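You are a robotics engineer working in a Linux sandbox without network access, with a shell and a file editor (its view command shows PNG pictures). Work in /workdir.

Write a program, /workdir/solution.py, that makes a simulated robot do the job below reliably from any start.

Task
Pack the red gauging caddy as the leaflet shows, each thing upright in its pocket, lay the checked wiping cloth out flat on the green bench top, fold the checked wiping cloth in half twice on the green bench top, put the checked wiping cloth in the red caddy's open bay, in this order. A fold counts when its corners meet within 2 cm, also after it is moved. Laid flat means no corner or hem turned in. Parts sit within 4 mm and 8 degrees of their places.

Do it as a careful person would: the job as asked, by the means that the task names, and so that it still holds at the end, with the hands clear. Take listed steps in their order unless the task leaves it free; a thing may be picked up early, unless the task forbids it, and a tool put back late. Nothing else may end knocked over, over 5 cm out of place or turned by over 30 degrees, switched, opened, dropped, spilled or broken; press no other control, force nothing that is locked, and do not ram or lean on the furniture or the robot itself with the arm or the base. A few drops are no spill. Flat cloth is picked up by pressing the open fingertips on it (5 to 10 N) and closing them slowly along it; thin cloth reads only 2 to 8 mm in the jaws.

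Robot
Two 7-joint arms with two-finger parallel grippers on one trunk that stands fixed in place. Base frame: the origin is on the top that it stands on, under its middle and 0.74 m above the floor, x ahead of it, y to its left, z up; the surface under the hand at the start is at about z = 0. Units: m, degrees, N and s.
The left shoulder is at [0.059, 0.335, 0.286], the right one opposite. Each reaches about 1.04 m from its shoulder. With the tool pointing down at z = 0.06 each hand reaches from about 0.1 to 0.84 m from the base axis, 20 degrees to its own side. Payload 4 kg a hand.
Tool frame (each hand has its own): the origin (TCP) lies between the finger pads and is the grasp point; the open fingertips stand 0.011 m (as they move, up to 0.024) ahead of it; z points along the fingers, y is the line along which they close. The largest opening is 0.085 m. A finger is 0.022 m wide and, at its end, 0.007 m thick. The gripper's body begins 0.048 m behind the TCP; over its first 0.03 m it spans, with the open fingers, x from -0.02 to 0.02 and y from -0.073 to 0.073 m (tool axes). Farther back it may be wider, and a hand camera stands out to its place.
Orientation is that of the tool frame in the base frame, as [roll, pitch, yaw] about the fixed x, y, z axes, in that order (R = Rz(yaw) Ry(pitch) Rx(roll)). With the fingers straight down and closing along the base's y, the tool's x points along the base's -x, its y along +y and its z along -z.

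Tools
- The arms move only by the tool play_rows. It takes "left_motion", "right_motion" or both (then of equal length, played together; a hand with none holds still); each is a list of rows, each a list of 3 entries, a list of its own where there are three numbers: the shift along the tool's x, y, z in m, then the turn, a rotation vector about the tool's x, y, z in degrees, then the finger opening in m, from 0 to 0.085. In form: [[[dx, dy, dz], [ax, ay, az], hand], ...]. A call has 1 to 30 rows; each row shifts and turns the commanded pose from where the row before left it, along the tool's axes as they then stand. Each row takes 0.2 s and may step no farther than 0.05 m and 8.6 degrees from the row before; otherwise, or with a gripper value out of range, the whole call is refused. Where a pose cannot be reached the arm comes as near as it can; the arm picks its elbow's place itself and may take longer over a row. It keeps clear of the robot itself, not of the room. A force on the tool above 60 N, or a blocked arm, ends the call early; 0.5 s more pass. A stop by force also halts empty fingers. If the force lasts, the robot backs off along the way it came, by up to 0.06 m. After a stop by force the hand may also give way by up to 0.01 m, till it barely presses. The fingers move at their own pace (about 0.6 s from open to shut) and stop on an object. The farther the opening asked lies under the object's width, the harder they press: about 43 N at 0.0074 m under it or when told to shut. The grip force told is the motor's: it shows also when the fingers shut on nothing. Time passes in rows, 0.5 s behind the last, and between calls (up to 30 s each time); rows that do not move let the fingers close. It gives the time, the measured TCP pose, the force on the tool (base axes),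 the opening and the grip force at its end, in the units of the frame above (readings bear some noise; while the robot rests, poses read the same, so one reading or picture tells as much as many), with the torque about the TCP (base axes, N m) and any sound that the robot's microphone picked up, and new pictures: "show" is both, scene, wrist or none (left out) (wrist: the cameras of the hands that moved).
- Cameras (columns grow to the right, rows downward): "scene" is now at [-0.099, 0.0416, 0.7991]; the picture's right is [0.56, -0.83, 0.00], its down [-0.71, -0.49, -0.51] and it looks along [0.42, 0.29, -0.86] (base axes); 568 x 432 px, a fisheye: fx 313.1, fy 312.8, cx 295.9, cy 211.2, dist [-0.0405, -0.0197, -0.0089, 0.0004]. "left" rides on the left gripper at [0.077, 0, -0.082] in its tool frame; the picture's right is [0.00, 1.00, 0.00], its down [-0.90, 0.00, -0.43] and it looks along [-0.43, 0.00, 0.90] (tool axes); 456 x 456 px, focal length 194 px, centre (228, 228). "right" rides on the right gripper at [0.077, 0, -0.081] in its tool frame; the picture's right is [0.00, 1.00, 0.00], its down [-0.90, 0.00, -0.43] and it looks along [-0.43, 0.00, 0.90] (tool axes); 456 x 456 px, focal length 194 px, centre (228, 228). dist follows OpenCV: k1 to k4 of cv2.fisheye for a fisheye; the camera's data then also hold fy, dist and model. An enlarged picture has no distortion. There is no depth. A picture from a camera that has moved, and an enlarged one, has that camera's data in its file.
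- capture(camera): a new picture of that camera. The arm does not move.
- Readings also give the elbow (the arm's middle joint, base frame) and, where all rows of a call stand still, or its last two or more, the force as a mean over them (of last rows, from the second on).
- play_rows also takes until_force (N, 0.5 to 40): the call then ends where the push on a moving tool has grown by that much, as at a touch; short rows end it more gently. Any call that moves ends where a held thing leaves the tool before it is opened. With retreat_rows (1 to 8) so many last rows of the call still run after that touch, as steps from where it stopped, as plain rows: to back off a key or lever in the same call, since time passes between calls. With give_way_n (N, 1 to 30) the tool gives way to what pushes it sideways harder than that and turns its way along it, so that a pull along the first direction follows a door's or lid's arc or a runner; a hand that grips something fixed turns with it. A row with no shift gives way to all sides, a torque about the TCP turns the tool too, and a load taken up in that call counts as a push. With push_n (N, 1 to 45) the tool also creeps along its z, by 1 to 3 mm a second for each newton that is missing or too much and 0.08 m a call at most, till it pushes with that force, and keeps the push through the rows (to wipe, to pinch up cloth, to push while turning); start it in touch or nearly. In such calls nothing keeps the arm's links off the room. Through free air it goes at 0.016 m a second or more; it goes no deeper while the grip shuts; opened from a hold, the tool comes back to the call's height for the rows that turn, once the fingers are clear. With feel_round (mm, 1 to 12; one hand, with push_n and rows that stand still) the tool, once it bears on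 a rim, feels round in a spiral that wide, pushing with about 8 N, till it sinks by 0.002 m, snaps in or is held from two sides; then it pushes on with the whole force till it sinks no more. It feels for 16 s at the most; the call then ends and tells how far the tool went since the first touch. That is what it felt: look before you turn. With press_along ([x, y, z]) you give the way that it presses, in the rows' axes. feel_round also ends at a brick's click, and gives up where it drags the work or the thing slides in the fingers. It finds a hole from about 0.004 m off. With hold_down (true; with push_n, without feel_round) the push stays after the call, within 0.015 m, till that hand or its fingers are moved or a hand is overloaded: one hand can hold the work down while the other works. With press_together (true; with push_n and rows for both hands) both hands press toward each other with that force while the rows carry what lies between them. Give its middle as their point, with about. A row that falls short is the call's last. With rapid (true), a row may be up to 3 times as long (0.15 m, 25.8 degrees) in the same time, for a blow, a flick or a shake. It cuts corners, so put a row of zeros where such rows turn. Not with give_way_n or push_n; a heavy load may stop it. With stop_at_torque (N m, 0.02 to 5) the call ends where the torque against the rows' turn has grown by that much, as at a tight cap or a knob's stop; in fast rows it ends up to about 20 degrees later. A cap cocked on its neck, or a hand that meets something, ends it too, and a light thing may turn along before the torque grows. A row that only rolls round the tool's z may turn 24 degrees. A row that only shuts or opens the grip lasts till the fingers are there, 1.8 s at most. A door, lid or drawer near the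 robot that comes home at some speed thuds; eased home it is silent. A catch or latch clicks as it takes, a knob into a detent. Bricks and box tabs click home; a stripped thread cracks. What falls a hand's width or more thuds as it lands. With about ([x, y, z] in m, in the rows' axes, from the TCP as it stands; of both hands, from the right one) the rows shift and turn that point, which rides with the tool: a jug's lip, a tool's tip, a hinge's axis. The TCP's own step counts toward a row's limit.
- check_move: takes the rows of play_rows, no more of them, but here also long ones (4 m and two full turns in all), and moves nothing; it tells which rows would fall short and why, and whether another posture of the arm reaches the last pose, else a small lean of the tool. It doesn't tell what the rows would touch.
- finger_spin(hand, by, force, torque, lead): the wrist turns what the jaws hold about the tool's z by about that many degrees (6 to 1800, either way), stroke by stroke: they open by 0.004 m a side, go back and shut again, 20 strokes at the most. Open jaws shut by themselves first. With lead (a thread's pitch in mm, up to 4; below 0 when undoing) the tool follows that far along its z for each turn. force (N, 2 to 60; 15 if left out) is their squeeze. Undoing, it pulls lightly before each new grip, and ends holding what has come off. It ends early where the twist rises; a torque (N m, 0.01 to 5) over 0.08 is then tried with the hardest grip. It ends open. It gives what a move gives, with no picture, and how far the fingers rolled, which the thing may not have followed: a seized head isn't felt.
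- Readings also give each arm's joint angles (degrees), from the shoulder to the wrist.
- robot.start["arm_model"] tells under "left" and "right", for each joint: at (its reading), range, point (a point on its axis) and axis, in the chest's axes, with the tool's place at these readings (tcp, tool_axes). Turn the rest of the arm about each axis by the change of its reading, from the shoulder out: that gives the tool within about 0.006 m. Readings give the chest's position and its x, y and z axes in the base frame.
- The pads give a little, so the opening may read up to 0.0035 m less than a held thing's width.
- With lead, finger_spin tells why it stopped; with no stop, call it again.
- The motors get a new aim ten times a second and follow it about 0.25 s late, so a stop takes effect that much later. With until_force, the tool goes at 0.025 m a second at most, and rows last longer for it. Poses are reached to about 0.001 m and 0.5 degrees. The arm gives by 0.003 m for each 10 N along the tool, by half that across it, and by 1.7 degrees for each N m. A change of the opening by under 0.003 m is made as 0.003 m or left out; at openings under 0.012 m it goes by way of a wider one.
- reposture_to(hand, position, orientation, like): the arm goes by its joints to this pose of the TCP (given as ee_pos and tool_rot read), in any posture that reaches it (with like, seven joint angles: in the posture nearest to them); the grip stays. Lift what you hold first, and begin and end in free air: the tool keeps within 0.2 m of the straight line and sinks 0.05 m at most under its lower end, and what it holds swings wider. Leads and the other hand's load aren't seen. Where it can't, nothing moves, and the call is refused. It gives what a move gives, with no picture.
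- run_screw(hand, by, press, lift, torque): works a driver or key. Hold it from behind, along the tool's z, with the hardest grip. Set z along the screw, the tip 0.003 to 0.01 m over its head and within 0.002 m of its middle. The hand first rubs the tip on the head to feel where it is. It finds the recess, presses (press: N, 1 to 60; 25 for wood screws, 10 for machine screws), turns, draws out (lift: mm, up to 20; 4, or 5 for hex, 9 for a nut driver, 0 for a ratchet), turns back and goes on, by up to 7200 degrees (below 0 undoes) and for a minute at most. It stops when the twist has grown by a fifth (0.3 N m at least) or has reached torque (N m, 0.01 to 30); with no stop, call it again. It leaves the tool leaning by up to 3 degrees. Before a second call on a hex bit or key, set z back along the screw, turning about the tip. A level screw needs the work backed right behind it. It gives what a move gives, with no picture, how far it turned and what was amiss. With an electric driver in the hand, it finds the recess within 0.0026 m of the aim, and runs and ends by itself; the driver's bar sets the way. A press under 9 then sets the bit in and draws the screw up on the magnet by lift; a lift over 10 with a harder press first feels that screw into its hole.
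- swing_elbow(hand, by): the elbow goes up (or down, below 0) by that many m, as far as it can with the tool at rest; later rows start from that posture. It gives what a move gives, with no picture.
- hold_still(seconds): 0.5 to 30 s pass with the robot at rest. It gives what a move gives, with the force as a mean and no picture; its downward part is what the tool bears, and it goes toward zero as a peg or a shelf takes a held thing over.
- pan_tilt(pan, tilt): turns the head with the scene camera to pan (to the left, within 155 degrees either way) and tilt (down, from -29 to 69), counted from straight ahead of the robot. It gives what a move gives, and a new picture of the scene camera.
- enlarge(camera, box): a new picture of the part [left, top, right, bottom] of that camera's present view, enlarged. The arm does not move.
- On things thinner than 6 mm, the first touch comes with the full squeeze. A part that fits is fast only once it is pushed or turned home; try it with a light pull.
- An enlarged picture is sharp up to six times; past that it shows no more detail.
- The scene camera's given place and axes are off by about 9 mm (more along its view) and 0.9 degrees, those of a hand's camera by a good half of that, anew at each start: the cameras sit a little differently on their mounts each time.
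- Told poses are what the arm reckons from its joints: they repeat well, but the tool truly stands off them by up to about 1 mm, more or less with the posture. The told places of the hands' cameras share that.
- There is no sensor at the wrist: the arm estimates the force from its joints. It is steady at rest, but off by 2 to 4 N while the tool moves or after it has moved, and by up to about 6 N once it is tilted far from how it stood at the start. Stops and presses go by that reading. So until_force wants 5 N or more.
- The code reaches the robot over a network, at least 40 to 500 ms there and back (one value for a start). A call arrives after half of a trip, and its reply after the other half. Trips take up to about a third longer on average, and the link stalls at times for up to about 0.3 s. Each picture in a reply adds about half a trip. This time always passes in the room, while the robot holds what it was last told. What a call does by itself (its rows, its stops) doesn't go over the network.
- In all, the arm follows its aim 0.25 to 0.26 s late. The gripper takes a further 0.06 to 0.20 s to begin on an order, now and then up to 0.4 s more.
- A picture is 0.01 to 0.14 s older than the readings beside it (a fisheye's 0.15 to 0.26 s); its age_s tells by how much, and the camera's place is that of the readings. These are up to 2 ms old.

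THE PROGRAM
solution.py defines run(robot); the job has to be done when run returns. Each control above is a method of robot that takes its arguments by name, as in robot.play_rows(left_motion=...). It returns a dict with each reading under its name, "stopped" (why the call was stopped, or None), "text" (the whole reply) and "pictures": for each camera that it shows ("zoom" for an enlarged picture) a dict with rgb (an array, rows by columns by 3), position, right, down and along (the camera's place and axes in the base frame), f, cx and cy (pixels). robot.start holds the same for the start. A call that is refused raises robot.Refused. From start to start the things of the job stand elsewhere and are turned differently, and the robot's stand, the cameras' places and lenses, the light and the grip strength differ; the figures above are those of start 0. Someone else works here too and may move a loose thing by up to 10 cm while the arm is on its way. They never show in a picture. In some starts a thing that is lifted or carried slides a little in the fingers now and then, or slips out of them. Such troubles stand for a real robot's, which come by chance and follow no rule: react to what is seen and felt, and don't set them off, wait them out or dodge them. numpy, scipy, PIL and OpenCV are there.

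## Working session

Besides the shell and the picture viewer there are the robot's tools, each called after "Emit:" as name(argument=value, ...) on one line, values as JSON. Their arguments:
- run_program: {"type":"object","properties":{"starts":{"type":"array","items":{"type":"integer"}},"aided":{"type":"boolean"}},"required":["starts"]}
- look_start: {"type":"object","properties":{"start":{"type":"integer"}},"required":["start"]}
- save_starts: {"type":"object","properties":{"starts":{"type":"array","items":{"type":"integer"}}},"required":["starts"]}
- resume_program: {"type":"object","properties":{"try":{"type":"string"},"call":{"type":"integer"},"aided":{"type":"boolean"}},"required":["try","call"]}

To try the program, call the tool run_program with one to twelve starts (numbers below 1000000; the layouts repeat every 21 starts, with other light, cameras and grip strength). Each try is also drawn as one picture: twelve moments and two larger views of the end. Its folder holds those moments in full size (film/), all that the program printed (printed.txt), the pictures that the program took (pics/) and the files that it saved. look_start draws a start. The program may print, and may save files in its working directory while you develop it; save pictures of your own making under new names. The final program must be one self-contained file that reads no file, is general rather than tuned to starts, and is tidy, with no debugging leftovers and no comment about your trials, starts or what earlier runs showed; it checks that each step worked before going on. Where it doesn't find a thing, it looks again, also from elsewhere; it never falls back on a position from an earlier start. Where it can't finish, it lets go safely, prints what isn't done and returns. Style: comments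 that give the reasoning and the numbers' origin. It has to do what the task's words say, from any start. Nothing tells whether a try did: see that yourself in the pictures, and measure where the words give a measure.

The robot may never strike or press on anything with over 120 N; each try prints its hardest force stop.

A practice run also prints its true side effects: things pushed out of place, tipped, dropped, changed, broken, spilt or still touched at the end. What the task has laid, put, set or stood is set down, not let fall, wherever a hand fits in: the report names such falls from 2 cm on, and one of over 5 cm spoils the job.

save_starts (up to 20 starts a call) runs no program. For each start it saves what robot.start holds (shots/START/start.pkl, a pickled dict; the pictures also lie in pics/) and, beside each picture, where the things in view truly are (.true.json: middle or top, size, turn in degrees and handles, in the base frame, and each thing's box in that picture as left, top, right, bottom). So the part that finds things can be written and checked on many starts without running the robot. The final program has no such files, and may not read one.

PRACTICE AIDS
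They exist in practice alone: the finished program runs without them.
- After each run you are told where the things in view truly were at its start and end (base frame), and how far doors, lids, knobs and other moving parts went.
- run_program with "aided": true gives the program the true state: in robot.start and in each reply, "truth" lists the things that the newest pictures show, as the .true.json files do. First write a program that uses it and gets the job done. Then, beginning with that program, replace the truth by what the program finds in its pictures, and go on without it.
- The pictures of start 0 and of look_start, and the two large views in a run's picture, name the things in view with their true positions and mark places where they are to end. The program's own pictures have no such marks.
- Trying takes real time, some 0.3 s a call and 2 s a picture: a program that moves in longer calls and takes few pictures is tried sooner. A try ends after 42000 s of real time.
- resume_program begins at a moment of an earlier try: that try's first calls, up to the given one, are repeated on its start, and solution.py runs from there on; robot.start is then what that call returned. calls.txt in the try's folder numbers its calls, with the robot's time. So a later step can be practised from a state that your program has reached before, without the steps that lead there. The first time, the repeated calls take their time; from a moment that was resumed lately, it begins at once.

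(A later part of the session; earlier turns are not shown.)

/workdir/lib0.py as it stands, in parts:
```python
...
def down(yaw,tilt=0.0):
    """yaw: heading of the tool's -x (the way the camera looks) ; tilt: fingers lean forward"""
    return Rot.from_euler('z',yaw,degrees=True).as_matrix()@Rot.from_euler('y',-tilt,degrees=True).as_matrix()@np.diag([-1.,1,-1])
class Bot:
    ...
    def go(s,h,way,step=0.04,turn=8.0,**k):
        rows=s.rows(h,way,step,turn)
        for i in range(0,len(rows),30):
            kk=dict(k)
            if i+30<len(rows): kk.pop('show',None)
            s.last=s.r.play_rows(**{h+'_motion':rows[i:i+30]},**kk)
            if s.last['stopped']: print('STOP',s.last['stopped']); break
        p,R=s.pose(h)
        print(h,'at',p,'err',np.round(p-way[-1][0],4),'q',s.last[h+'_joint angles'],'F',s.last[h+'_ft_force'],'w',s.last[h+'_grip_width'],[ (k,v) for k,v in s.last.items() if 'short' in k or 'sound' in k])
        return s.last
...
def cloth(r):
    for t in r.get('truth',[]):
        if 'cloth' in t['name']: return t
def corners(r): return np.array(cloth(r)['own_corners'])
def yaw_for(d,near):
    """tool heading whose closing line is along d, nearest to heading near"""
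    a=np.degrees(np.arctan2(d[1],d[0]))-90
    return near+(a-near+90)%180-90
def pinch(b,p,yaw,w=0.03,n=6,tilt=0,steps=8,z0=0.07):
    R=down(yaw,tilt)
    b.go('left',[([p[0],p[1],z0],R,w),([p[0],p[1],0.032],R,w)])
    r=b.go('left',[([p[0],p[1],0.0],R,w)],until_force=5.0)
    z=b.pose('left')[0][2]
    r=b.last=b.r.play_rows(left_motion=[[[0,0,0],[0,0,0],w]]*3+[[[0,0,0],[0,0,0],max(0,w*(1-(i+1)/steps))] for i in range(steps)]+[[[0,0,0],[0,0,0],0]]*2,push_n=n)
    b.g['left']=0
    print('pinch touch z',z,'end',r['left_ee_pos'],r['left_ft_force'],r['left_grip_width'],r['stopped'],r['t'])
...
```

View /tmp/a.png

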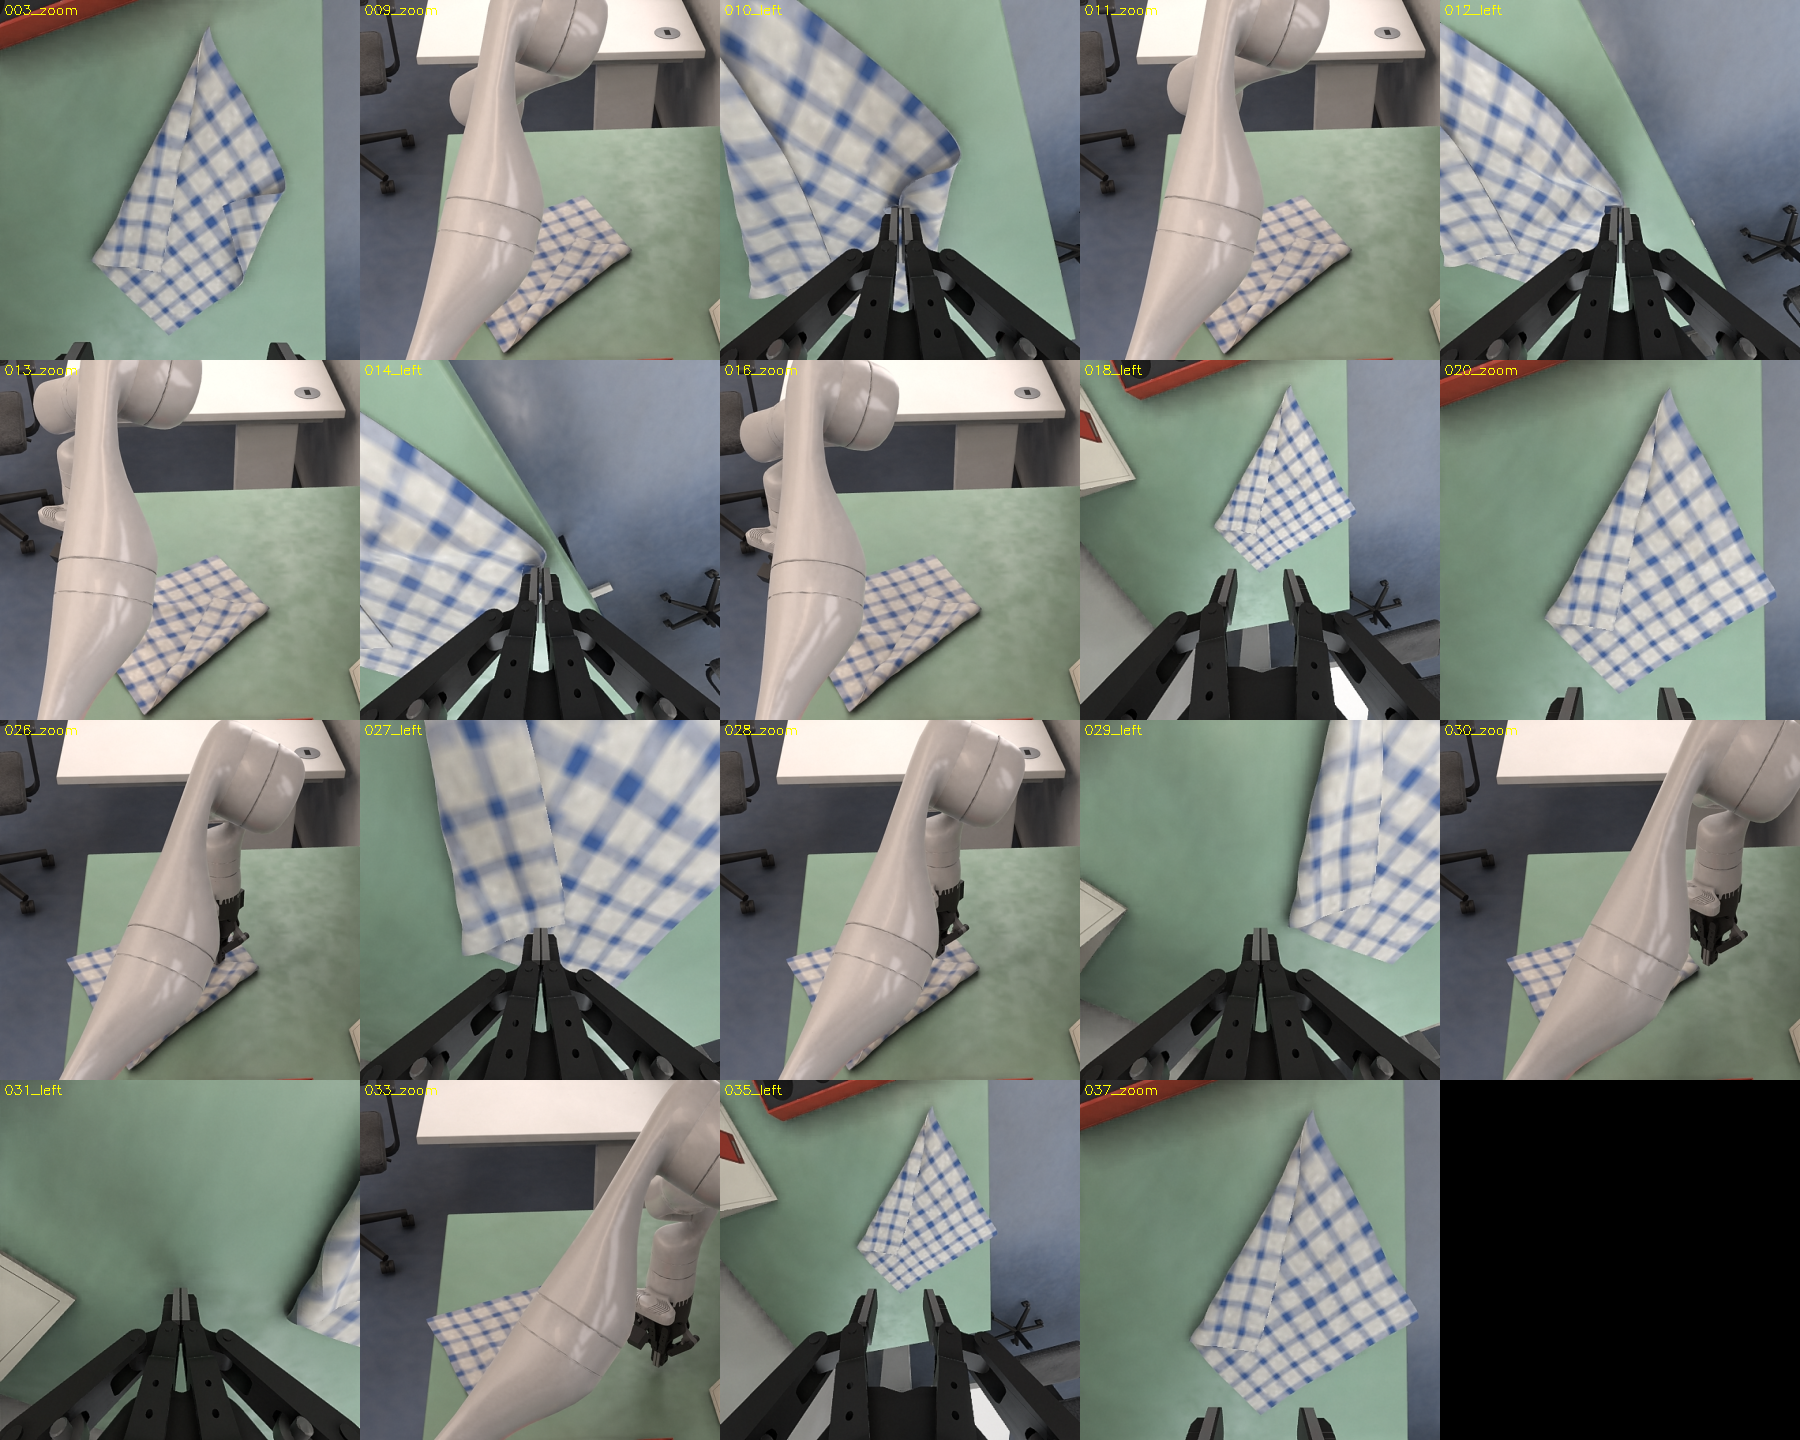

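```bash
cd /workdir
python3 - <<'E'
import json,glob,numpy as np
S=[0,1,2,24,4,5,6,7,8,9,10,11,12,13,14,15,16,17,39,19,20]
B=np.array([[1,1],[-1,1]])/2**.5
np.set_printoptions(precision=3,suppress=True)
for s in S:
    T={t['name']:t for t in json.load(open(f'shots/{s}/pics/000_scene.true.json'))['things']}
    C=np.array(T['checked wiping cloth']['own_corners'])[:,:2]@B.T
    m=(C[1]+C[3])/2;h=(C[3]-C[1])/2;n=np.array([-h[1],h[0]])
    L=T['leaflet'];a=np.radians(L['yaw']+135);c=B@np.array(L['centre'][:2]);u=np.array([np.cos(a),np.sin(a)]);v=np.array([-u[1],u[0]])
    A=m-n; la=np.array([(A-c)@u-0.21,(A-c)@v-0.097])
    print(s,'m',m,'rot %.0f'%(np.degrees(np.arctan2(h[1],h[0]))+45),'c1',C[1],'B',m+n,'A',A,'leaf corner',c+u*.21+v*.097,'A beyond leaflet',la)
E
which gcc cc g++ clang
```

```text
0 m [0.823 0.058] rot 15 c1 [0.635 0.167] B [0.932 0.246] A [ 0.714 -0.13 ] leaf corner [ 0.662 -0.221] A beyond leaflet [0.04  0.097]
1 m [0.803 0.08 ] rot 24 c1 [0.6   0.159] B [0.882 0.282] A [ 0.723 -0.123] leaf corner [ 0.677 -0.184] A beyond leaflet [0.047 0.06 ]
2 m [0.783 0.051] rot 23 c1 [0.582 0.134] B [0.866 0.252] A [ 0.7   -0.151] leaf corner [ 0.638 -0.172] A beyond leaflet [0.062 0.022]
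24 m [0.773 0.101] rot 13 c1 [0.588 0.216] B [0.888 0.286] A [ 0.658 -0.083] leaf corner [ 0.672 -0.118] A beyond leaflet [-0.014  0.035]
4 m [0.789 0.032] rot 22 c1 [0.589 0.118] B [0.875 0.232] A [ 0.703 -0.168] leaf corner [ 0.698 -0.211] A beyond leaflet [0.002 0.044]
5 m [0.794 0.075] rot 34 c1 [0.581 0.118] B [0.837 0.288] A [ 0.751 -0.139] leaf corner [ 0.754 -0.18 ] A beyond leaflet [-0.004  0.042]
6 m [0.784 0.096] rot 8 c1 [0.612 0.228] B [0.916 0.269] A [ 0.652 -0.076] leaf corner [ 0.695 -0.167] A beyond leaflet [-0.041  0.091]
7 m [0.815 0.041] rot 12 c1 [0.632 0.158] B [0.933 0.223] A [ 0.697 -0.142] leaf corner [ 0.624 -0.146] A beyond leaflet [ 0.073 -0.003]
8 m [0.814 0.041] rot 26 c1 [0.607 0.111] B [0.884 0.247] A [ 0.743 -0.165] leaf corner [ 0.597 -0.185] A beyond leaflet [0.145 0.027]
9 m [0.799 0.024] rot 18 c1 [0.605 0.124] B [0.899 0.218] A [ 0.699 -0.169] leaf corner [ 0.753 -0.184] A beyond leaflet [-0.053  0.019]
10 m [0.837 0.072] rot 14 c1 [0.649 0.182] B [0.948 0.26 ] A [ 0.726 -0.116] leaf corner [ 0.758 -0.153] A beyond leaflet [-0.034  0.034]
11 m [0.821 0.042] rot 15 c1 [0.633 0.151] B [0.93 0.23] A [ 0.712 -0.146] leaf corner [ 0.716 -0.177] A beyond leaflet [-0.002  0.031]
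12 m [0.826 0.093] rot 8 c1 [0.651 0.223] B [0.955 0.268] A [ 0.697 -0.081] leaf corner [ 0.757 -0.128] A beyond leaflet [-0.058  0.048]
13 m [0.795 0.058] rot 1 c1 [0.64 0.21] B [0.948 0.213] A [ 0.643 -0.098] leaf corner [ 0.72  -0.134] A beyond leaflet [-0.07   0.049]
14 m [0.823 0.082] rot 21 c1 [0.624 0.17 ] B [0.911 0.281] A [ 0.735 -0.117] leaf corner [ 0.773 -0.14 ] A beyond leaflet [-0.035  0.028]
15 m [0.831 0.049] rot 22 c1 [0.63  0.132] B [0.914 0.25 ] A [ 0.747 -0.152] leaf corner [ 0.65  -0.206] A beyond leaflet [0.095 0.059]
16 m [0.799 0.094] rot 8 c1 [0.624 0.224] B [0.929 0.269] A [ 0.67  -0.081] leaf corner [ 0.727 -0.129] A beyond leaflet [-0.046  0.059]
17 m [0.808 0.081] rot 23 c1 [0.606 0.161] B [0.888 0.283] A [ 0.728 -0.122] leaf corner [ 0.693 -0.182] A beyond leaflet [0.031 0.063]
39 m [0.823 0.037] rot 14 c1 [0.636 0.148] B [0.934 0.224] A [ 0.712 -0.151] leaf corner [ 0.658 -0.111] A beyond leaflet [ 0.052 -0.041]
19 m [0.812 0.076] rot 29 c1 [0.602 0.136] B [0.872 0.285] A [ 0.752 -0.134] leaf corner [ 0.774 -0.113] A beyond leaflet [-0.023 -0.02 ]
20 m [0.785 0.04 ] rot 14 c1 [0.599 0.153] B [0.898 0.226] A [ 0.672 -0.146] leaf corner [ 0.683 -0.174] A beyond leaflet [-0.009  0.029]which: no gcc in (/usr/local/sbin:/usr/local/bin:/usr/sbin:/usr/bin:/sbin:/bin)
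which: no cc in (/usr/local/sbin:/usr/local/bin:/usr/sbin:/usr/bin:/sbin:/bin)
which: no g++ in (/usr/local/sbin:/usr/local/bin:/usr/sbin:/usr/bin:/sbin:/bin)
which: no clang in (/usr/local/sbin:/usr/local/bin:/usr/sbin:/usr/bin:/sbin:/bin)
```

```bash
cd /workdir; python3 - <<'E'
s=open('lib0.py').read()
s=s[:s.index('def pinch(')]
s=s.replace("        print(h,'at',p,","        if k.get('until_force') or np.linalg.norm(p-way[-1][0])>0.006: print(h,'at',p,")
s=s.replace("print('STOP',s.last['stopped']); break","(k.get('until_force') or print('STOP',s.last['stopped'])); break")
s+='''
BM=np.array([[1,1,0],[-1,1,0],[0,0,2**.5]])/2**.5
T0=[time.time()]
def say(b,tag):
    t=cloth(b.last); C=np.array(t['own_corners'])@BM.T
    print('%-8s t=%.0f real=%.0f w=%.4f'%(tag,b.last['t'],time.time()-T0[0],b.last['left_grip_width']),np.round(C*1000).astype(int).tolist(),t['lies_open'],t['top_z'])
def unit(v): v=np.array(v,float); return v/np.linalg.norm(v)
def flat(v): return np.array([v[0],v[1],0.0])
Z=np.array([0,0,1.])
def lean(R,d,deg):
    """lean the hand's body toward d"""
    return Rot.from_rotvec(unit(np.cross(Z,flat(d)))*deg,degrees=True).as_matrix()@R
def pinch(b,p,R,w=0.03,n=6,steps=3,z0=0.06):
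    p=flat(p); ax=R[:,2]
    b.go('left',[(p-ax*z0,R,w),(p-ax*0.031,R,w)])
    r=b.last=b.r.play_rows(left_motion=[[[0,0,0],[0,0,0],w]]*4+[[[0,0,0],[0,0,0],max(0,w*(1-(i+1)/steps))] for i in range(steps)],push_n=n)
    b.g['left']=0
    print('pinch end',r['left_ee_pos'],r['left_ft_force'],r['left_grip_width'],r['stopped'],r['t'])
def over(b,c=(0.55,0.62)):
    b.go('left',[([c[0]+0.0,c[1],0.27],down(45,0),None)])
    b.r.enlarge(camera='left',box=[78,0,378,300]); say(b,'look'); return corners(b.last)
def carry(b,p,q,h,R0,R1,zend=0.03,n=8,w=0.03,back=None):
    way=[]
    for i in range(1,n+1):
        a=np.pi*i/n; s=(1-np.cos(a))/2
        R=R0@Rot.from_rotvec(Rot.from_matrix(R0.T@R1).as_rotvec()*i/n).as_matrix()
        tip=flat(p+(q-p)*s)+Z*(h*np.sin(a)+(zend-0.024)*s+0.002)
        way.append((tip-R[:,2]*0.024,R,None))
    b.go('left',way[:n//2],step=0.025); say(b,'mid')
    b.go('left',way[n//2:],step=0.025); say(b,'end')
    e=way[-1][0]
    b.go('left',[(e,R1,w),(e-R1[:,2]*0.06,R1,w)],step=0.02); say(b,'let go')
def unfold(b,k):
    C=corners(b.last); m=flat(C[1]+C[3])/2; h=flat(C[3]-C[1])/2; n=np.array([-h[1],h[0],0])
    goal={0:m+n,2:m-n}[k]
    d=unit(flat(goal-C[k])); bis=unit(m-goal); bi=bis-2*(bis@d)*d
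    p=flat(C[k])+bi*0.027
    y0=yaw_for(bi,45); R0=down(y0)
    y1=yaw_for(bis,y0); R1=lean(down(y1),-bis,15)
    pinch(b,p,R0)
    q=goal+bis*0.03
    carry(b,p,q,np.linalg.norm(q-p)*0.35,R0,R1)
'''
open('lib0.py','w').write(s)
E
cat lib0.py > solution.py; cat >> solution.py <<'E'
def run(robot):
    b=Bot(robot); T0[0]=time.time()
    var={0.4296:1,0.4158:2,0.4369:3,0.4061:4}[robot.start['left_ee_pos'][0]]
    say(b,'start'); unfold(b,0); unfold(b,2); C=over(b)
    # fold left edge (1,0) onto right edge (2,3)
    a=flat(C[0]+C[1])/2; c=flat(C[2]+C[3])/2; d=unit(c-a); e=unit(flat(C[0]-C[1]))
    if var in(1,2,4):
        R0=down(yaw_for(d if var!=2 else e,45 if var!=2 else 0)); p=a+d*(0.02 if var!=2 else 0.014)
        pinch(b,p,R0)
        carry(b,p,c-d*0.015,0.12 if var!=4 else 0.05,R0,lean(R0,d,25))
    else:
        for k,j,o in((0,3,2),(1,2,3)):
            C=corners(b.last); bis=unit(flat(C[o]-C[k])); 
            R0=down(yaw_for(bis,45)); p=flat(C[k])+bis*0.027
            pinch(b,p,R0)
            bi=bis-2*(bis@d)*d
            carry(b,p,flat(C[j])+bi*0.025,0.10,R0,lean(R0,d,25))
            over(b)
    if var!=3: over(b)
E
```

```text
(no output)
```

Emit:
run_program(starts=[0,11,15,7], aided=true)

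```text
start 0: the program ran to its end; ended at 41 s after 19 calls; force stops 0; side effects: none; picture: runs/006_start0/film.png
truly, at the start (base frame, m): dip bottle middle [0.298, 0.128, 0.048], turned -137.0 degrees; dip bottle middle [0.243, 0.079, 0.048], turned -117.0 degrees; dip tape middle [0.052, 0.214, 0.032], turned -108.0 degrees; water paste tub middle [0.218, -0.088, 0.026], turned 87.0 degrees; fuel paste tub middle [0.141, 0.153, 0.029], turned -145.0 degrees; dip weight middle [0.173, 0.233, 0.044], turned -79.0 degrees; safety torch middle [0.194, 0.035, 0.048], turned 150.0 degrees; cased thermometer middle [0.117, -0.018, 0.072], turned -135.0 degrees; checked wiping cloth middle [0.543, 0.629, 0.004], its own corners [[0.499, 0.669, 0.002], [0.331, 0.567, 0.014], [0.634, 0.62, 0.002], [0.751, 0.679, 0.001]], 69% lying open; green bench top top [0.403, 0.304, 0.0], turned -135.0 degrees; red caddy's open bay top [0.218, 0.425, 0.004], turned -135.0 degrees; leaflet middle [0.519, 0.106, 0.133], turned -142.0 degrees; gauging caddy middle [0.269, 0.375, 0.019], turned -135.0 degrees
truly, at the end (base frame, m): dip bottle middle [0.298, 0.128, 0.048], turned -137.0 degrees; dip bottle middle [0.243, 0.079, 0.048], turned -117.0 degrees; dip tape middle [0.052, 0.214, 0.032], turned -108.0 degrees; water paste tub middle [0.218, -0.088, 0.026], turned 87.0 degrees; fuel paste tub middle [0.141, 0.153, 0.029], turned -145.0 degrees; dip weight middle [0.173, 0.233, 0.044], turned -79.0 degrees; safety torch middle [0.194, 0.035, 0.048], turned 150.0 degrees; cased thermometer middle [0.117, -0.018, 0.072], turned -135.0 degrees; checked wiping cloth middle [0.545, 0.633, 0.004], its own corners [[0.501, 0.672, 0.002], [0.336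, 0.57, 0.017], [0.636, 0.619, 0.002], [0.752, 0.679, 0.001]], 68% lying open; green bench top top [0.403, 0.304, 0.0], turned -135.0 degrees; red caddy's open bay top [0.218, 0.425, 0.004], turned -135.0 degrees; leaflet middle [0.519, 0.106, 0.133], turned -142.0 degrees; gauging caddy middle [0.269, 0.375, 0.019], turned -135.0 degrees
start    t=0 real=0 w=0.0851 [[826, 120, 2], [635, 167, 14], [887, -10, 2], [1011, -51, 1]] 0.69 0.026
pinch end [0.5025, 0.6957, 0.026] [-0.2, -1.5, 6.1] 0.0 None 14.3
mid      t=16 real=232 w=0.0000 [[829, 122, 2], [638, 167, 10], [887, -11, 2], [1011, -51, 1]] 0.69 0.028
end      t=17 real=237 w=0.0000 [[829, 122, 2], [638, 167, 10], [887, -11, 2], [1011, -51, 1]] 0.69 0.028
let go   t=18 real=242 w=0.0301 [[829, 122, 2], [638, 167, 10], [887, -11, 2], [1011, -51, 1]] 0.69 0.028
pinch end [0.6213, 0.5986, 0.0257] [1.1, -2.2, 5.7] 0.0 None 23.5
mid      t=26 real=307 w=0.0000 [[829, 121, 2], [641, 165, 17], [887, -12, 2], [1012, -52, 1]] 0.68 0.028
end      t=27 real=314 w=0.0000 [[829, 121, 2], [641, 165, 17], [887, -12, 2], [1012, -52, 1]] 0.68 0.028
let go   t=29 real=320 w=0.0301 [[829, 121, 2], [641, 165, 17], [887, -12, 2], [1012, -52, 1]] 0.68 0.028
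look     t=31 real=327 w=0.0301 [[829, 121, 2], [641, 165, 17], [887, -12, 2], [1012, -52, 1]] 0.68 0.028
left at [0.4466 0.6212 0.0729] err [ 0.0082 -0.0018  0.0419] q [1.4, 92.9, 114.2, 98.6, -89.3, 114.4, -175.1] F [2.3, -0.5, 1.3] w 0.0301 []
pinch end [0.4465, 0.6215, 0.064] [1.1, -0.6, 1.4] 0.0 None 35.9
left at [0.4466 0.6216 0.0642] err [-0.1173 -0.0142 -0.0842] q [1.6, 93.5, 113.2, 99.0, -90.0, 113.5, -175.2] F [1.2, -0.8, 0.6] w 0.0 []
mid      t=37 real=350 w=0.0000 [[829, 121, 2], [641, 165, 17], [887, -12, 2], [1012, -52, 1]] 0.68 0.028
left at [0.448  0.6209 0.0639] err [-0.2412 -0.0276  0.0341] q [2.4, 91.3, 110.4, 98.8, -88.2, 110.5, -175.3] F [0.5, -0.4, 0.2] w 0.0 []
end      t=37 real=353 w=0.0000 [[829, 121, 2], [641, 165, 17], [887, -12, 2], [1012, -52, 1]] 0.68 0.028
left at [0.448  0.6209 0.064 ] err [-0.2664 -0.0302 -0.0201] q [2.4, 91.3, 110.4, 98.8, -88.2, 110.5, -175.3] F [0.5, -0.4, 0.1] w 0.0301 []
let go   t=39 real=357 w=0.0301 [[829, 121, 2], [641, 165, 17], [887, -12, 2], [1012, -52, 1]] 0.68 0.028
look     t=41 real=366 w=0.0301 [[829, 121, 2], [641, 165, 17], [887, -12, 2], [1012, -52, 1]] 0.68 0.028

start 11: the program ran to its end; ended at 51 s after 19 calls; force stops 0; side effects: none; picture: runs/006_start11/film.png
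truly, at the start (base frame, m): dip bottle middle [0.293, 0.136, 0.048], turned 113.0 degrees; dip bottle middle [0.033, 0.1, 0.048], turned -54.0 degrees; dip tape middle [0.269, 0.01, 0.032], turned 86.0 degrees; water paste tub middle [0.119, 0.221, 0.026], turned -74.0 degrees; fuel paste tub middle [0.194, 0.11, 0.029], turned 120.0 degrees; dip weight middle [0.218, 0.171, 0.044], turned 165.0 degrees; safety torch middle [0.227, -0.073, 0.048], turned 21.0 degrees; cased thermometer middle [0.117, -0.018, 0.072], turned -135.0 degrees; checked wiping cloth middle [0.553, 0.616, 0.004], its own corners [[0.51, 0.656, 0.002], [0.341, 0.554, 0.014], [0.644, 0.607, 0.002], [0.761, 0.666, 0.001]], 69% lying open; green bench top top [0.403, 0.304, 0.0], turned -135.0 degrees; red caddy's open bay top [0.218, 0.425, 0.004], turned -135.0 degrees; leaflet middle [0.563, 0.16, 0.133], turned -132.0 degrees; gauging caddy middle [0.269, 0.375, 0.019], turned -135.0 degrees
truly, at the end (base frame, m): dip bottle middle [0.293, 0.136, 0.048], turned 113.0 degrees; dip bottle middle [0.033, 0.1, 0.048], turned -54.0 degrees; dip tape middle [0.269, 0.01, 0.032], turned 86.0 degrees; water paste tub middle [0.119, 0.221, 0.026], turned -74.0 degrees; fuel paste tub middle [0.194, 0.11, 0.029], turned 120.0 degrees; dip weight middle [0.218, 0.171, 0.044], turned 165.0 degrees; safety torch middle [0.227, -0.073, 0.048], turned 21.0 degrees; cased thermometer middle [0.117, -0.018, 0.072], turned -135.0 degrees; checked wiping cloth middle [0.625, 0.619, 0.01], its own corners [[0.597, 0.631, 0.018], [0.571, 0.612, 0.016], [0.637, 0.605, 0.002], [0.751, 0.669, 0.001]], 34% lying open; green bench top top [0.403, 0.304, 0.0], turned -135.0 degrees; red caddy's open bay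 top [0.218, 0.425, 0.004], turned -135.0 degrees; leaflet middle [0.563, 0.16, 0.133], turned -132.0 degrees
start    t=0 real=0 w=0.0851 [[824, 103, 2], [633, 151, 14], [885, -26, 2], [1009, -67, 1]] 0.69 0.026
pinch end [0.5127, 0.6837, 0.026] [0.2, -1.0, 5.8] 0.0 None 9.6
mid      t=11 real=144 w=0.0000 [[830, 105, 2], [636, 151, 11], [886, -26, 2], [1009, -67, 1]] 0.69 0.028
end      t=12 real=150 w=0.0000 [[830, 105, 2], [636, 151, 11], [886, -26, 2], [1009, -67, 1]] 0.69 0.028
let go   t=14 real=155 w=0.0299 [[830, 105, 2], [636, 151, 11], [886, -26, 2], [1009, -67, 1]] 0.69 0.028
pinch end [0.63, 0.5857, 0.0259] [-1.7, 0.1, 5.4] 0.0 None 23.9
mid      t=26 real=310 w=0.0000 [[831, 104, 2], [637, 148, 14], [886, -28, 2], [1010, -68, 1]] 0.69 0.028
end      t=28 real=317 w=0.0000 [[831, 104, 2], [637, 148, 14], [886, -28, 2], [1010, -68, 1]] 0.69 0.028
let go   t=29 real=321 w=0.0299 [[831, 104, 2], [637, 148, 14], [886, -28, 2], [1010, -68, 1]] 0.69 0.028
look     t=31 real=332 w=0.0299 [[831, 104, 2], [637, 148, 14], [886, -28, 2], [1010, -68, 1]] 0.69 0.028
pinch end [0.4458, 0.6114, 0.0252] [-0.5, 0.6, 5.2] 0.0028 None 42.1
mid      t=44 real=465 w=0.0021 [[830, 65, 52], [824, 44, 11], [878, -23, 2], [1004, -58, 1]] 0.4 0.128
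left at [0.6267 0.6282 0.1367] err [-0.0725 -0.0078  0.1069] q [-24.4, 76.6, 29.7, 3.3, -23.1, 115.4, -94.1] F [-1.6, -0.5, 1.6] w 0.0021 []
end      t=46 real=494 w=0.0021 [[856, 33, 43], [844, 23, 12], [878, -23, 2], [1004, -58, 1]] 0.33 0.118
left at [0.6263 0.6286 0.1359] err [-0.0981 -0.01    0.0518] q [-24.4, 76.6, 29.7, 3.6, -23.1, 115.2, -94.0] F [-1.4, -0.6, 1.5] w 0.0299 []
let go   t=48 real=511 w=0.0299 [[868, 24, 18], [837, 29, 16], [878, -23, 2], [1004, -58, 1]] 0.34 0.055
look     t=51 real=533 w=0.0299 [[868, 24, 18], [837, 29, 16], [878, -23, 2], [1004, -58, 1]] 0.34 0.055

start 15: the program ran to its end; ended at 55 s after 26 calls; force stops 0; side effects: none; picture: runs/006_start15/film.png
truly, at the start (base frame, m): dip bottle middle [0.144, 0.283, 0.048], turned -111.0 degrees; dip bottle middle [0.151, -0.139, 0.048], turned 76.0 degrees; dip tape middle [0.057, 0.176, 0.032], turned -18.0 degrees; water paste tub middle [0.194, 0.19, 0.026], turned 51.0 degrees; fuel paste tub middle [0.253, -0.045, 0.029], turned 27.0 degrees; dip weight middle [0.279, 0.136, 0.044], turned 41.0 degrees; safety torch middle [0.202, 0.045, 0.048], turned 47.0 degrees; cased thermometer middle [0.117, -0.018, 0.072], turned -135.0 degrees; checked wiping cloth middle [0.554, 0.628, 0.004], its own corners [[0.506, 0.661, 0.002], [0.352, 0.539, 0.014], [0.646, 0.632, 0.002], [0.754, 0.705, 0.001]], 70% lying open; green bench top top [0.403, 0.304, 0.0], turned -135.0 degrees; red caddy's open bay top [0.218, 0.425, 0.004], turned -135.0 degrees; leaflet middle [0.514, 0.101, 0.133], turned -138.0 degrees; gauging caddy middle [0.269, 0.375, 0.019], turned -135.0 degrees
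truly, at the end (base frame, m): dip bottle middle [0.144, 0.283, 0.048], turned -111.0 degrees; dip bottle middle [0.151, -0.139, 0.048], turned 76.0 degrees; dip tape middle [0.057, 0.176, 0.032], turned -18.0 degrees; water paste tub middle [0.194, 0.19, 0.026], turned 51.0 degrees; fuel paste tub middle [0.253, -0.045, 0.029], turned 27.0 degrees; dip weight middle [0.279, 0.136, 0.044], turned 41.0 degrees; safety torch middle [0.202, 0.045, 0.048], turned 47.0 degrees; cased thermometer middle [0.117, -0.018, 0.072], turned -135.0 degrees; checked wiping cloth middle [0.556, 0.632, 0.004], its own corners [[0.507, 0.663, 0.002], [0.358, 0.541, 0.016], [0.652, 0.634, 0.002], [0.756, 0.706, 0.001]], 68% lying open; green bench top top [0.403, 0.304, 0.0], turned -135.0 degrees; red caddy's open bay top [0.218, 0.425, 0.004], turned -135.0 degrees; leaflet middle [0.514, 0.101, 0.133], turned -138.0 degrees; gauging caddy middle [0.269, 0.375, 0.019], turned -135.0 degrees
0.0000 [[827, 110, 2], [636, 129, 16], [909, -13, 2], [1034, -35, 1]] 0.68 0.028
end      t=26 real=260 w=0.0000 [[827, 110, 2], [636, 129, 16], [909, -13, 2], [1034, -35, 1]] 0.68 0.028
let go   t=27 real=268 w=0.0300 [[827, 110, 2], [636, 129, 16], [909, -13, 2], [1034, -35, 1]] 0.68 0.028
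look     t=30 real=280 w=0.0300 [[827, 110, 2], [636, 129, 16], [909, -13, 2], [1034, -35, 1]] 0.68 0.028
left at [0.5357 0.6521 0.083 ] err [ 0.0022 -0.0056  0.052 ] q [-1.1, 84.2, 103.2, 77.2, -87.1, 104.1, -175.4] F [-1.3, 0.1, -1.3] w 0.03 []
pinch end [0.5361, 0.6518, 0.0659] [-0.3, -0.5, 0.2] 0.0 None 36.3
left at [0.5361 0.6518 0.0662] err [-0.104  -0.0234 -0.0622] q [-0.9, 85.4, 101.9, 77.9, -87.8, 102.7, -175.2] F [-0.1, -0.5, 0.2] w 0.0 []
mid      t=37 real=309 w=0.0000 [[827, 110, 2], [636, 129, 16], [909, -13, 2], [1034, -35, 1]] 0.68 0.028
left at [0.5375 0.6515 0.0661] err [-0.209  -0.0411  0.0363] q [-0.6, 84.0, 99.6, 77.7, -86.0, 100.7, -175.5] F [-0.8, 0.4, -1.7] w 0.0 []
end      t=38 real=313 w=0.0000 [[827, 110, 2], [636, 129, 16], [909, -13, 2], [1034, -35, 1]] 0.68 0.028
left at [0.5374 0.6515 0.0659] err [-0.2337 -0.0472 -0.0182] q [-0.6, 84.0, 99.7, 77.7, -86.0, 100.7, -175.5] F [-0.9, 0.3, -1.7] w 0.03 []
let go   t=40 real=319 w=0.0300 [[827, 110, 2], [636, 129, 16], [909, -13, 2], [1034, -35, 1]] 0.68 0.028
look     t=43 real=330 w=0.0300 [[827, 110, 2], [636, 129, 16], [909, -13, 2], [1034, -35, 1]] 0.68 0.028
left at [0.4154 0.5651 0.101 ] err [0.0325 0.0138 0.07  ] q [7.5, 91.2, 118.7, 109.2, -81.4, 117.3, -175.1] F [-0.1, -0.2, 0.8] w 0.03 []
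pinch end [0.4154, 0.5651, 0.0921] [-0.2, -0.4, 0.3] 0.0 None 48.2
left at [0.4141 0.5638 0.0914] err [-0.096  -0.0289 -0.037 ] q [7.4, 92.6, 118.4, 109.6, -82.3, 117.6, -175.1] F [-0.3, -0.5, 0.2] w 0.0 []
mid      t=49 real=352 w=0.0000 [[827, 110, 2], [636, 129, 16], [909, -13, 2], [1034, -35, 1]] 0.68 0.028
left at [0.4141 0.5638 0.0915] err [-0.2229 -0.0702  0.0617] q [7.4, 92.6, 118.4, 109.6, -82.3, 117.6, -175.1] F [-0.4, -0.5, 0.2] w 0.0 []
end      t=50 real=356 w=0.0000 [[827, 110, 2], [636, 129, 16], [909, -13, 2], [1034, -35, 1]] 0.68 0.028
left at [0.4147 0.5643 0.0913] err [-0.2469 -0.0759  0.0072] q [7.4, 92.6, 118.3, 109.4, -82.4, 117.6, -175.3] F [-1.3, -0.4, 0.1] w 0.03 []
let go   t=52 real=361 w=0.0300 [[827, 110, 2], [636, 129, 16], [909, -13, 2], [1034, -35, 1]] 0.68 0.028
look     t=54 real=371 w=0.0300 [[827, 110, 2], [636, 129, 16], [909, -13, 2], [1034, -35, 1]] 0.68 0.028

start 7: the program ran to its end; ended at 41 s after 19 calls; force stops 0; side effects: none; picture: runs/006_start7/film.png
truly, at the start (base frame, m): dip bottle middle [0.259, -0.035, 0.048], turned -109.0 degrees; dip bottle middle [0.255, 0.146, 0.048], turned -64.0 degrees; dip tape middle [0.148, 0.112, 0.032], turned 62.0 degrees; water paste tub middle [0.146, 0.254, 0.026], turned 67.0 degrees; fuel paste tub middle [0.168, -0.101, 0.029], turned 146.0 degrees; dip weight middle [0.194, 0.207, 0.044], turned -14.0 degrees; safety torch middle [0.089, 0.192, 0.048], turned 79.0 degrees; cased thermometer middle [0.117, -0.018, 0.072], turned -135.0 degrees; checked wiping cloth middle [0.55, 0.611, 0.004], its own corners [[0.509, 0.653, 0.002], [0.335, 0.559, 0.014], [0.64, 0.598, 0.002], [0.76, 0.651, 0.001]], 70% lying open; green bench top top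 [0.403, 0.304, 0.0], turned -135.0 degrees; red caddy's open bay top [0.218, 0.425, 0.004], turned -135.0 degrees; leaflet middle [0.484, 0.115, 0.133], turned -130.0 degrees; gauging caddy middle [0.269, 0.375, 0.019], turned -135.0 degrees
truly, at the end (base frame, m): dip bottle middle [0.259, -0.035, 0.048], turned -109.0 degrees; dip bottle middle [0.255, 0.146, 0.048], turned -64.0 degrees; dip tape middle [0.148, 0.112, 0.032], turned 62.0 degrees; water paste tub middle [0.146, 0.254, 0.026], turned 67.0 degrees; fuel paste tub middle [0.168, -0.101, 0.029], turned 146.0 degrees; dip weight middle [0.194, 0.207, 0.044], turned -14.0 degrees; safety torch middle [0.089, 0.192, 0.048], turned 79.0 degrees; cased thermometer middle [0.117, -0.018, 0.072], turned -135.0 degrees; checked wiping cloth middle [0.551, 0.614, 0.004], its own corners [[0.507, 0.653, 0.002], [0.339, 0.56, 0.014], [0.64, 0.596, 0.002], [0.761, 0.652, 0.001]], 68% lying open; green bench top top [0.403, 0.304, 0.0], turned -135.0 degrees; red caddy's open bay top [0.218, 0.425, 0.004], turned -135.0 degrees; leaflet middle [0.484, 0.115, 0.133], turned -130.0 degrees; gauging caddy middle [0.269, 0.375, 0.019], turned -135.0 degrees
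start    t=0 real=0 w=0.0851 [[822, 102, 2], [632, 158, 14], [875, -30, 2], [998, -77, 1]] 0.7 0.026
pinch end [0.5137, 0.68, 0.0263] [0.5, -1.4, 6.9] 0.0 None 10.1
mid      t=12 real=160 w=0.0000 [[820, 104, 2], [634, 158, 11], [877, -30, 2], [998, -77, 1]] 0.69 0.027
end      t=13 real=167 w=0.0000 [[820, 104, 2], [634, 158, 11], [877, -30, 2], [998, -77, 1]] 0.69 0.027
let go   t=15 real=173 w=0.0299 [[820, 104, 2], [634, 158, 11], [877, -30, 2], [998, -77, 1]] 0.69 0.027
pinch end [0.6257, 0.5778, 0.0261] [-2.1, 0.3, 5.7] 0.0 None 20.4
mid      t=23 real=244 w=0.0000 [[820, 103, 2], [636, 156, 14], [874, -31, 2], [999, -77, 1]] 0.68 0.028
end      t=25 real=253 w=0.0000 [[820, 103, 2], [636, 156, 14], [874, -31, 2], [999, -77, 1]] 0.68 0.028
let go   t=26 real=260 w=0.0299 [[820, 103, 2], [636, 156, 14], [874, -31, 2], [999, -77, 1]] 0.68 0.028
look     t=29 real=272 w=0.0299 [[820, 103, 2], [636, 156, 14], [874, -31, 2], [999, -77, 1]] 0.68 0.028
left at [0.4414 0.6084 0.0596] err [-0.0016  0.0006  0.0286] q [4.6, 90.6, 108.8, 102.3, -87.0, 108.3, -175.2] F [-0.1, 0.6, 0.4] w 0.0299 []
pinch end [0.4413, 0.6081, 0.0456] [0.8, 1.7, 0.5] 0.0 None 34.8
left at [0.4413 0.6082 0.0457] err [-0.1281 -0.0075 -0.0327] q [4.9, 91.6, 107.3, 102.8, -88.2, 107.1, -175.3] F [0.8, 1.8, 0.5] w 0.0 []
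mid      t=36 real=299 w=0.0000 [[820, 103, 2], [636, 156, 14], [874, -31, 2], [999, -77, 1]] 0.68 0.028
left at [0.4413 0.6082 0.0457] err [-0.2544 -0.0155  0.0159] q [4.9, 91.6, 107.3, 102.8, -88.2, 107.1, -175.3] F [0.9, 1.7, 0.4] w 0.0 []
end      t=37 real=304 w=0.0000 [[820, 103, 2], [636, 156, 14], [874, -31, 2], [999, -77, 1]] 0.68 0.028
left at [0.4413 0.6082 0.0457] err [-0.2797 -0.0171 -0.0384] q [4.9, 91.6, 107.3, 102.8, -88.2, 107.1, -175.3] F [0.8, 1.6, 0.4] w 0.0299 []
let go   t=38 real=309 w=0.0299 [[820, 103, 2], [636, 156, 14], [874, -31, 2], [999, -77, 1]] 0.68 0.028
look     t=41 real=320 w=0.0299 [[820, 103, 2], [636, 156, 14], [874, -31, 2], [999, -77, 1]] 0.68 0.028
```

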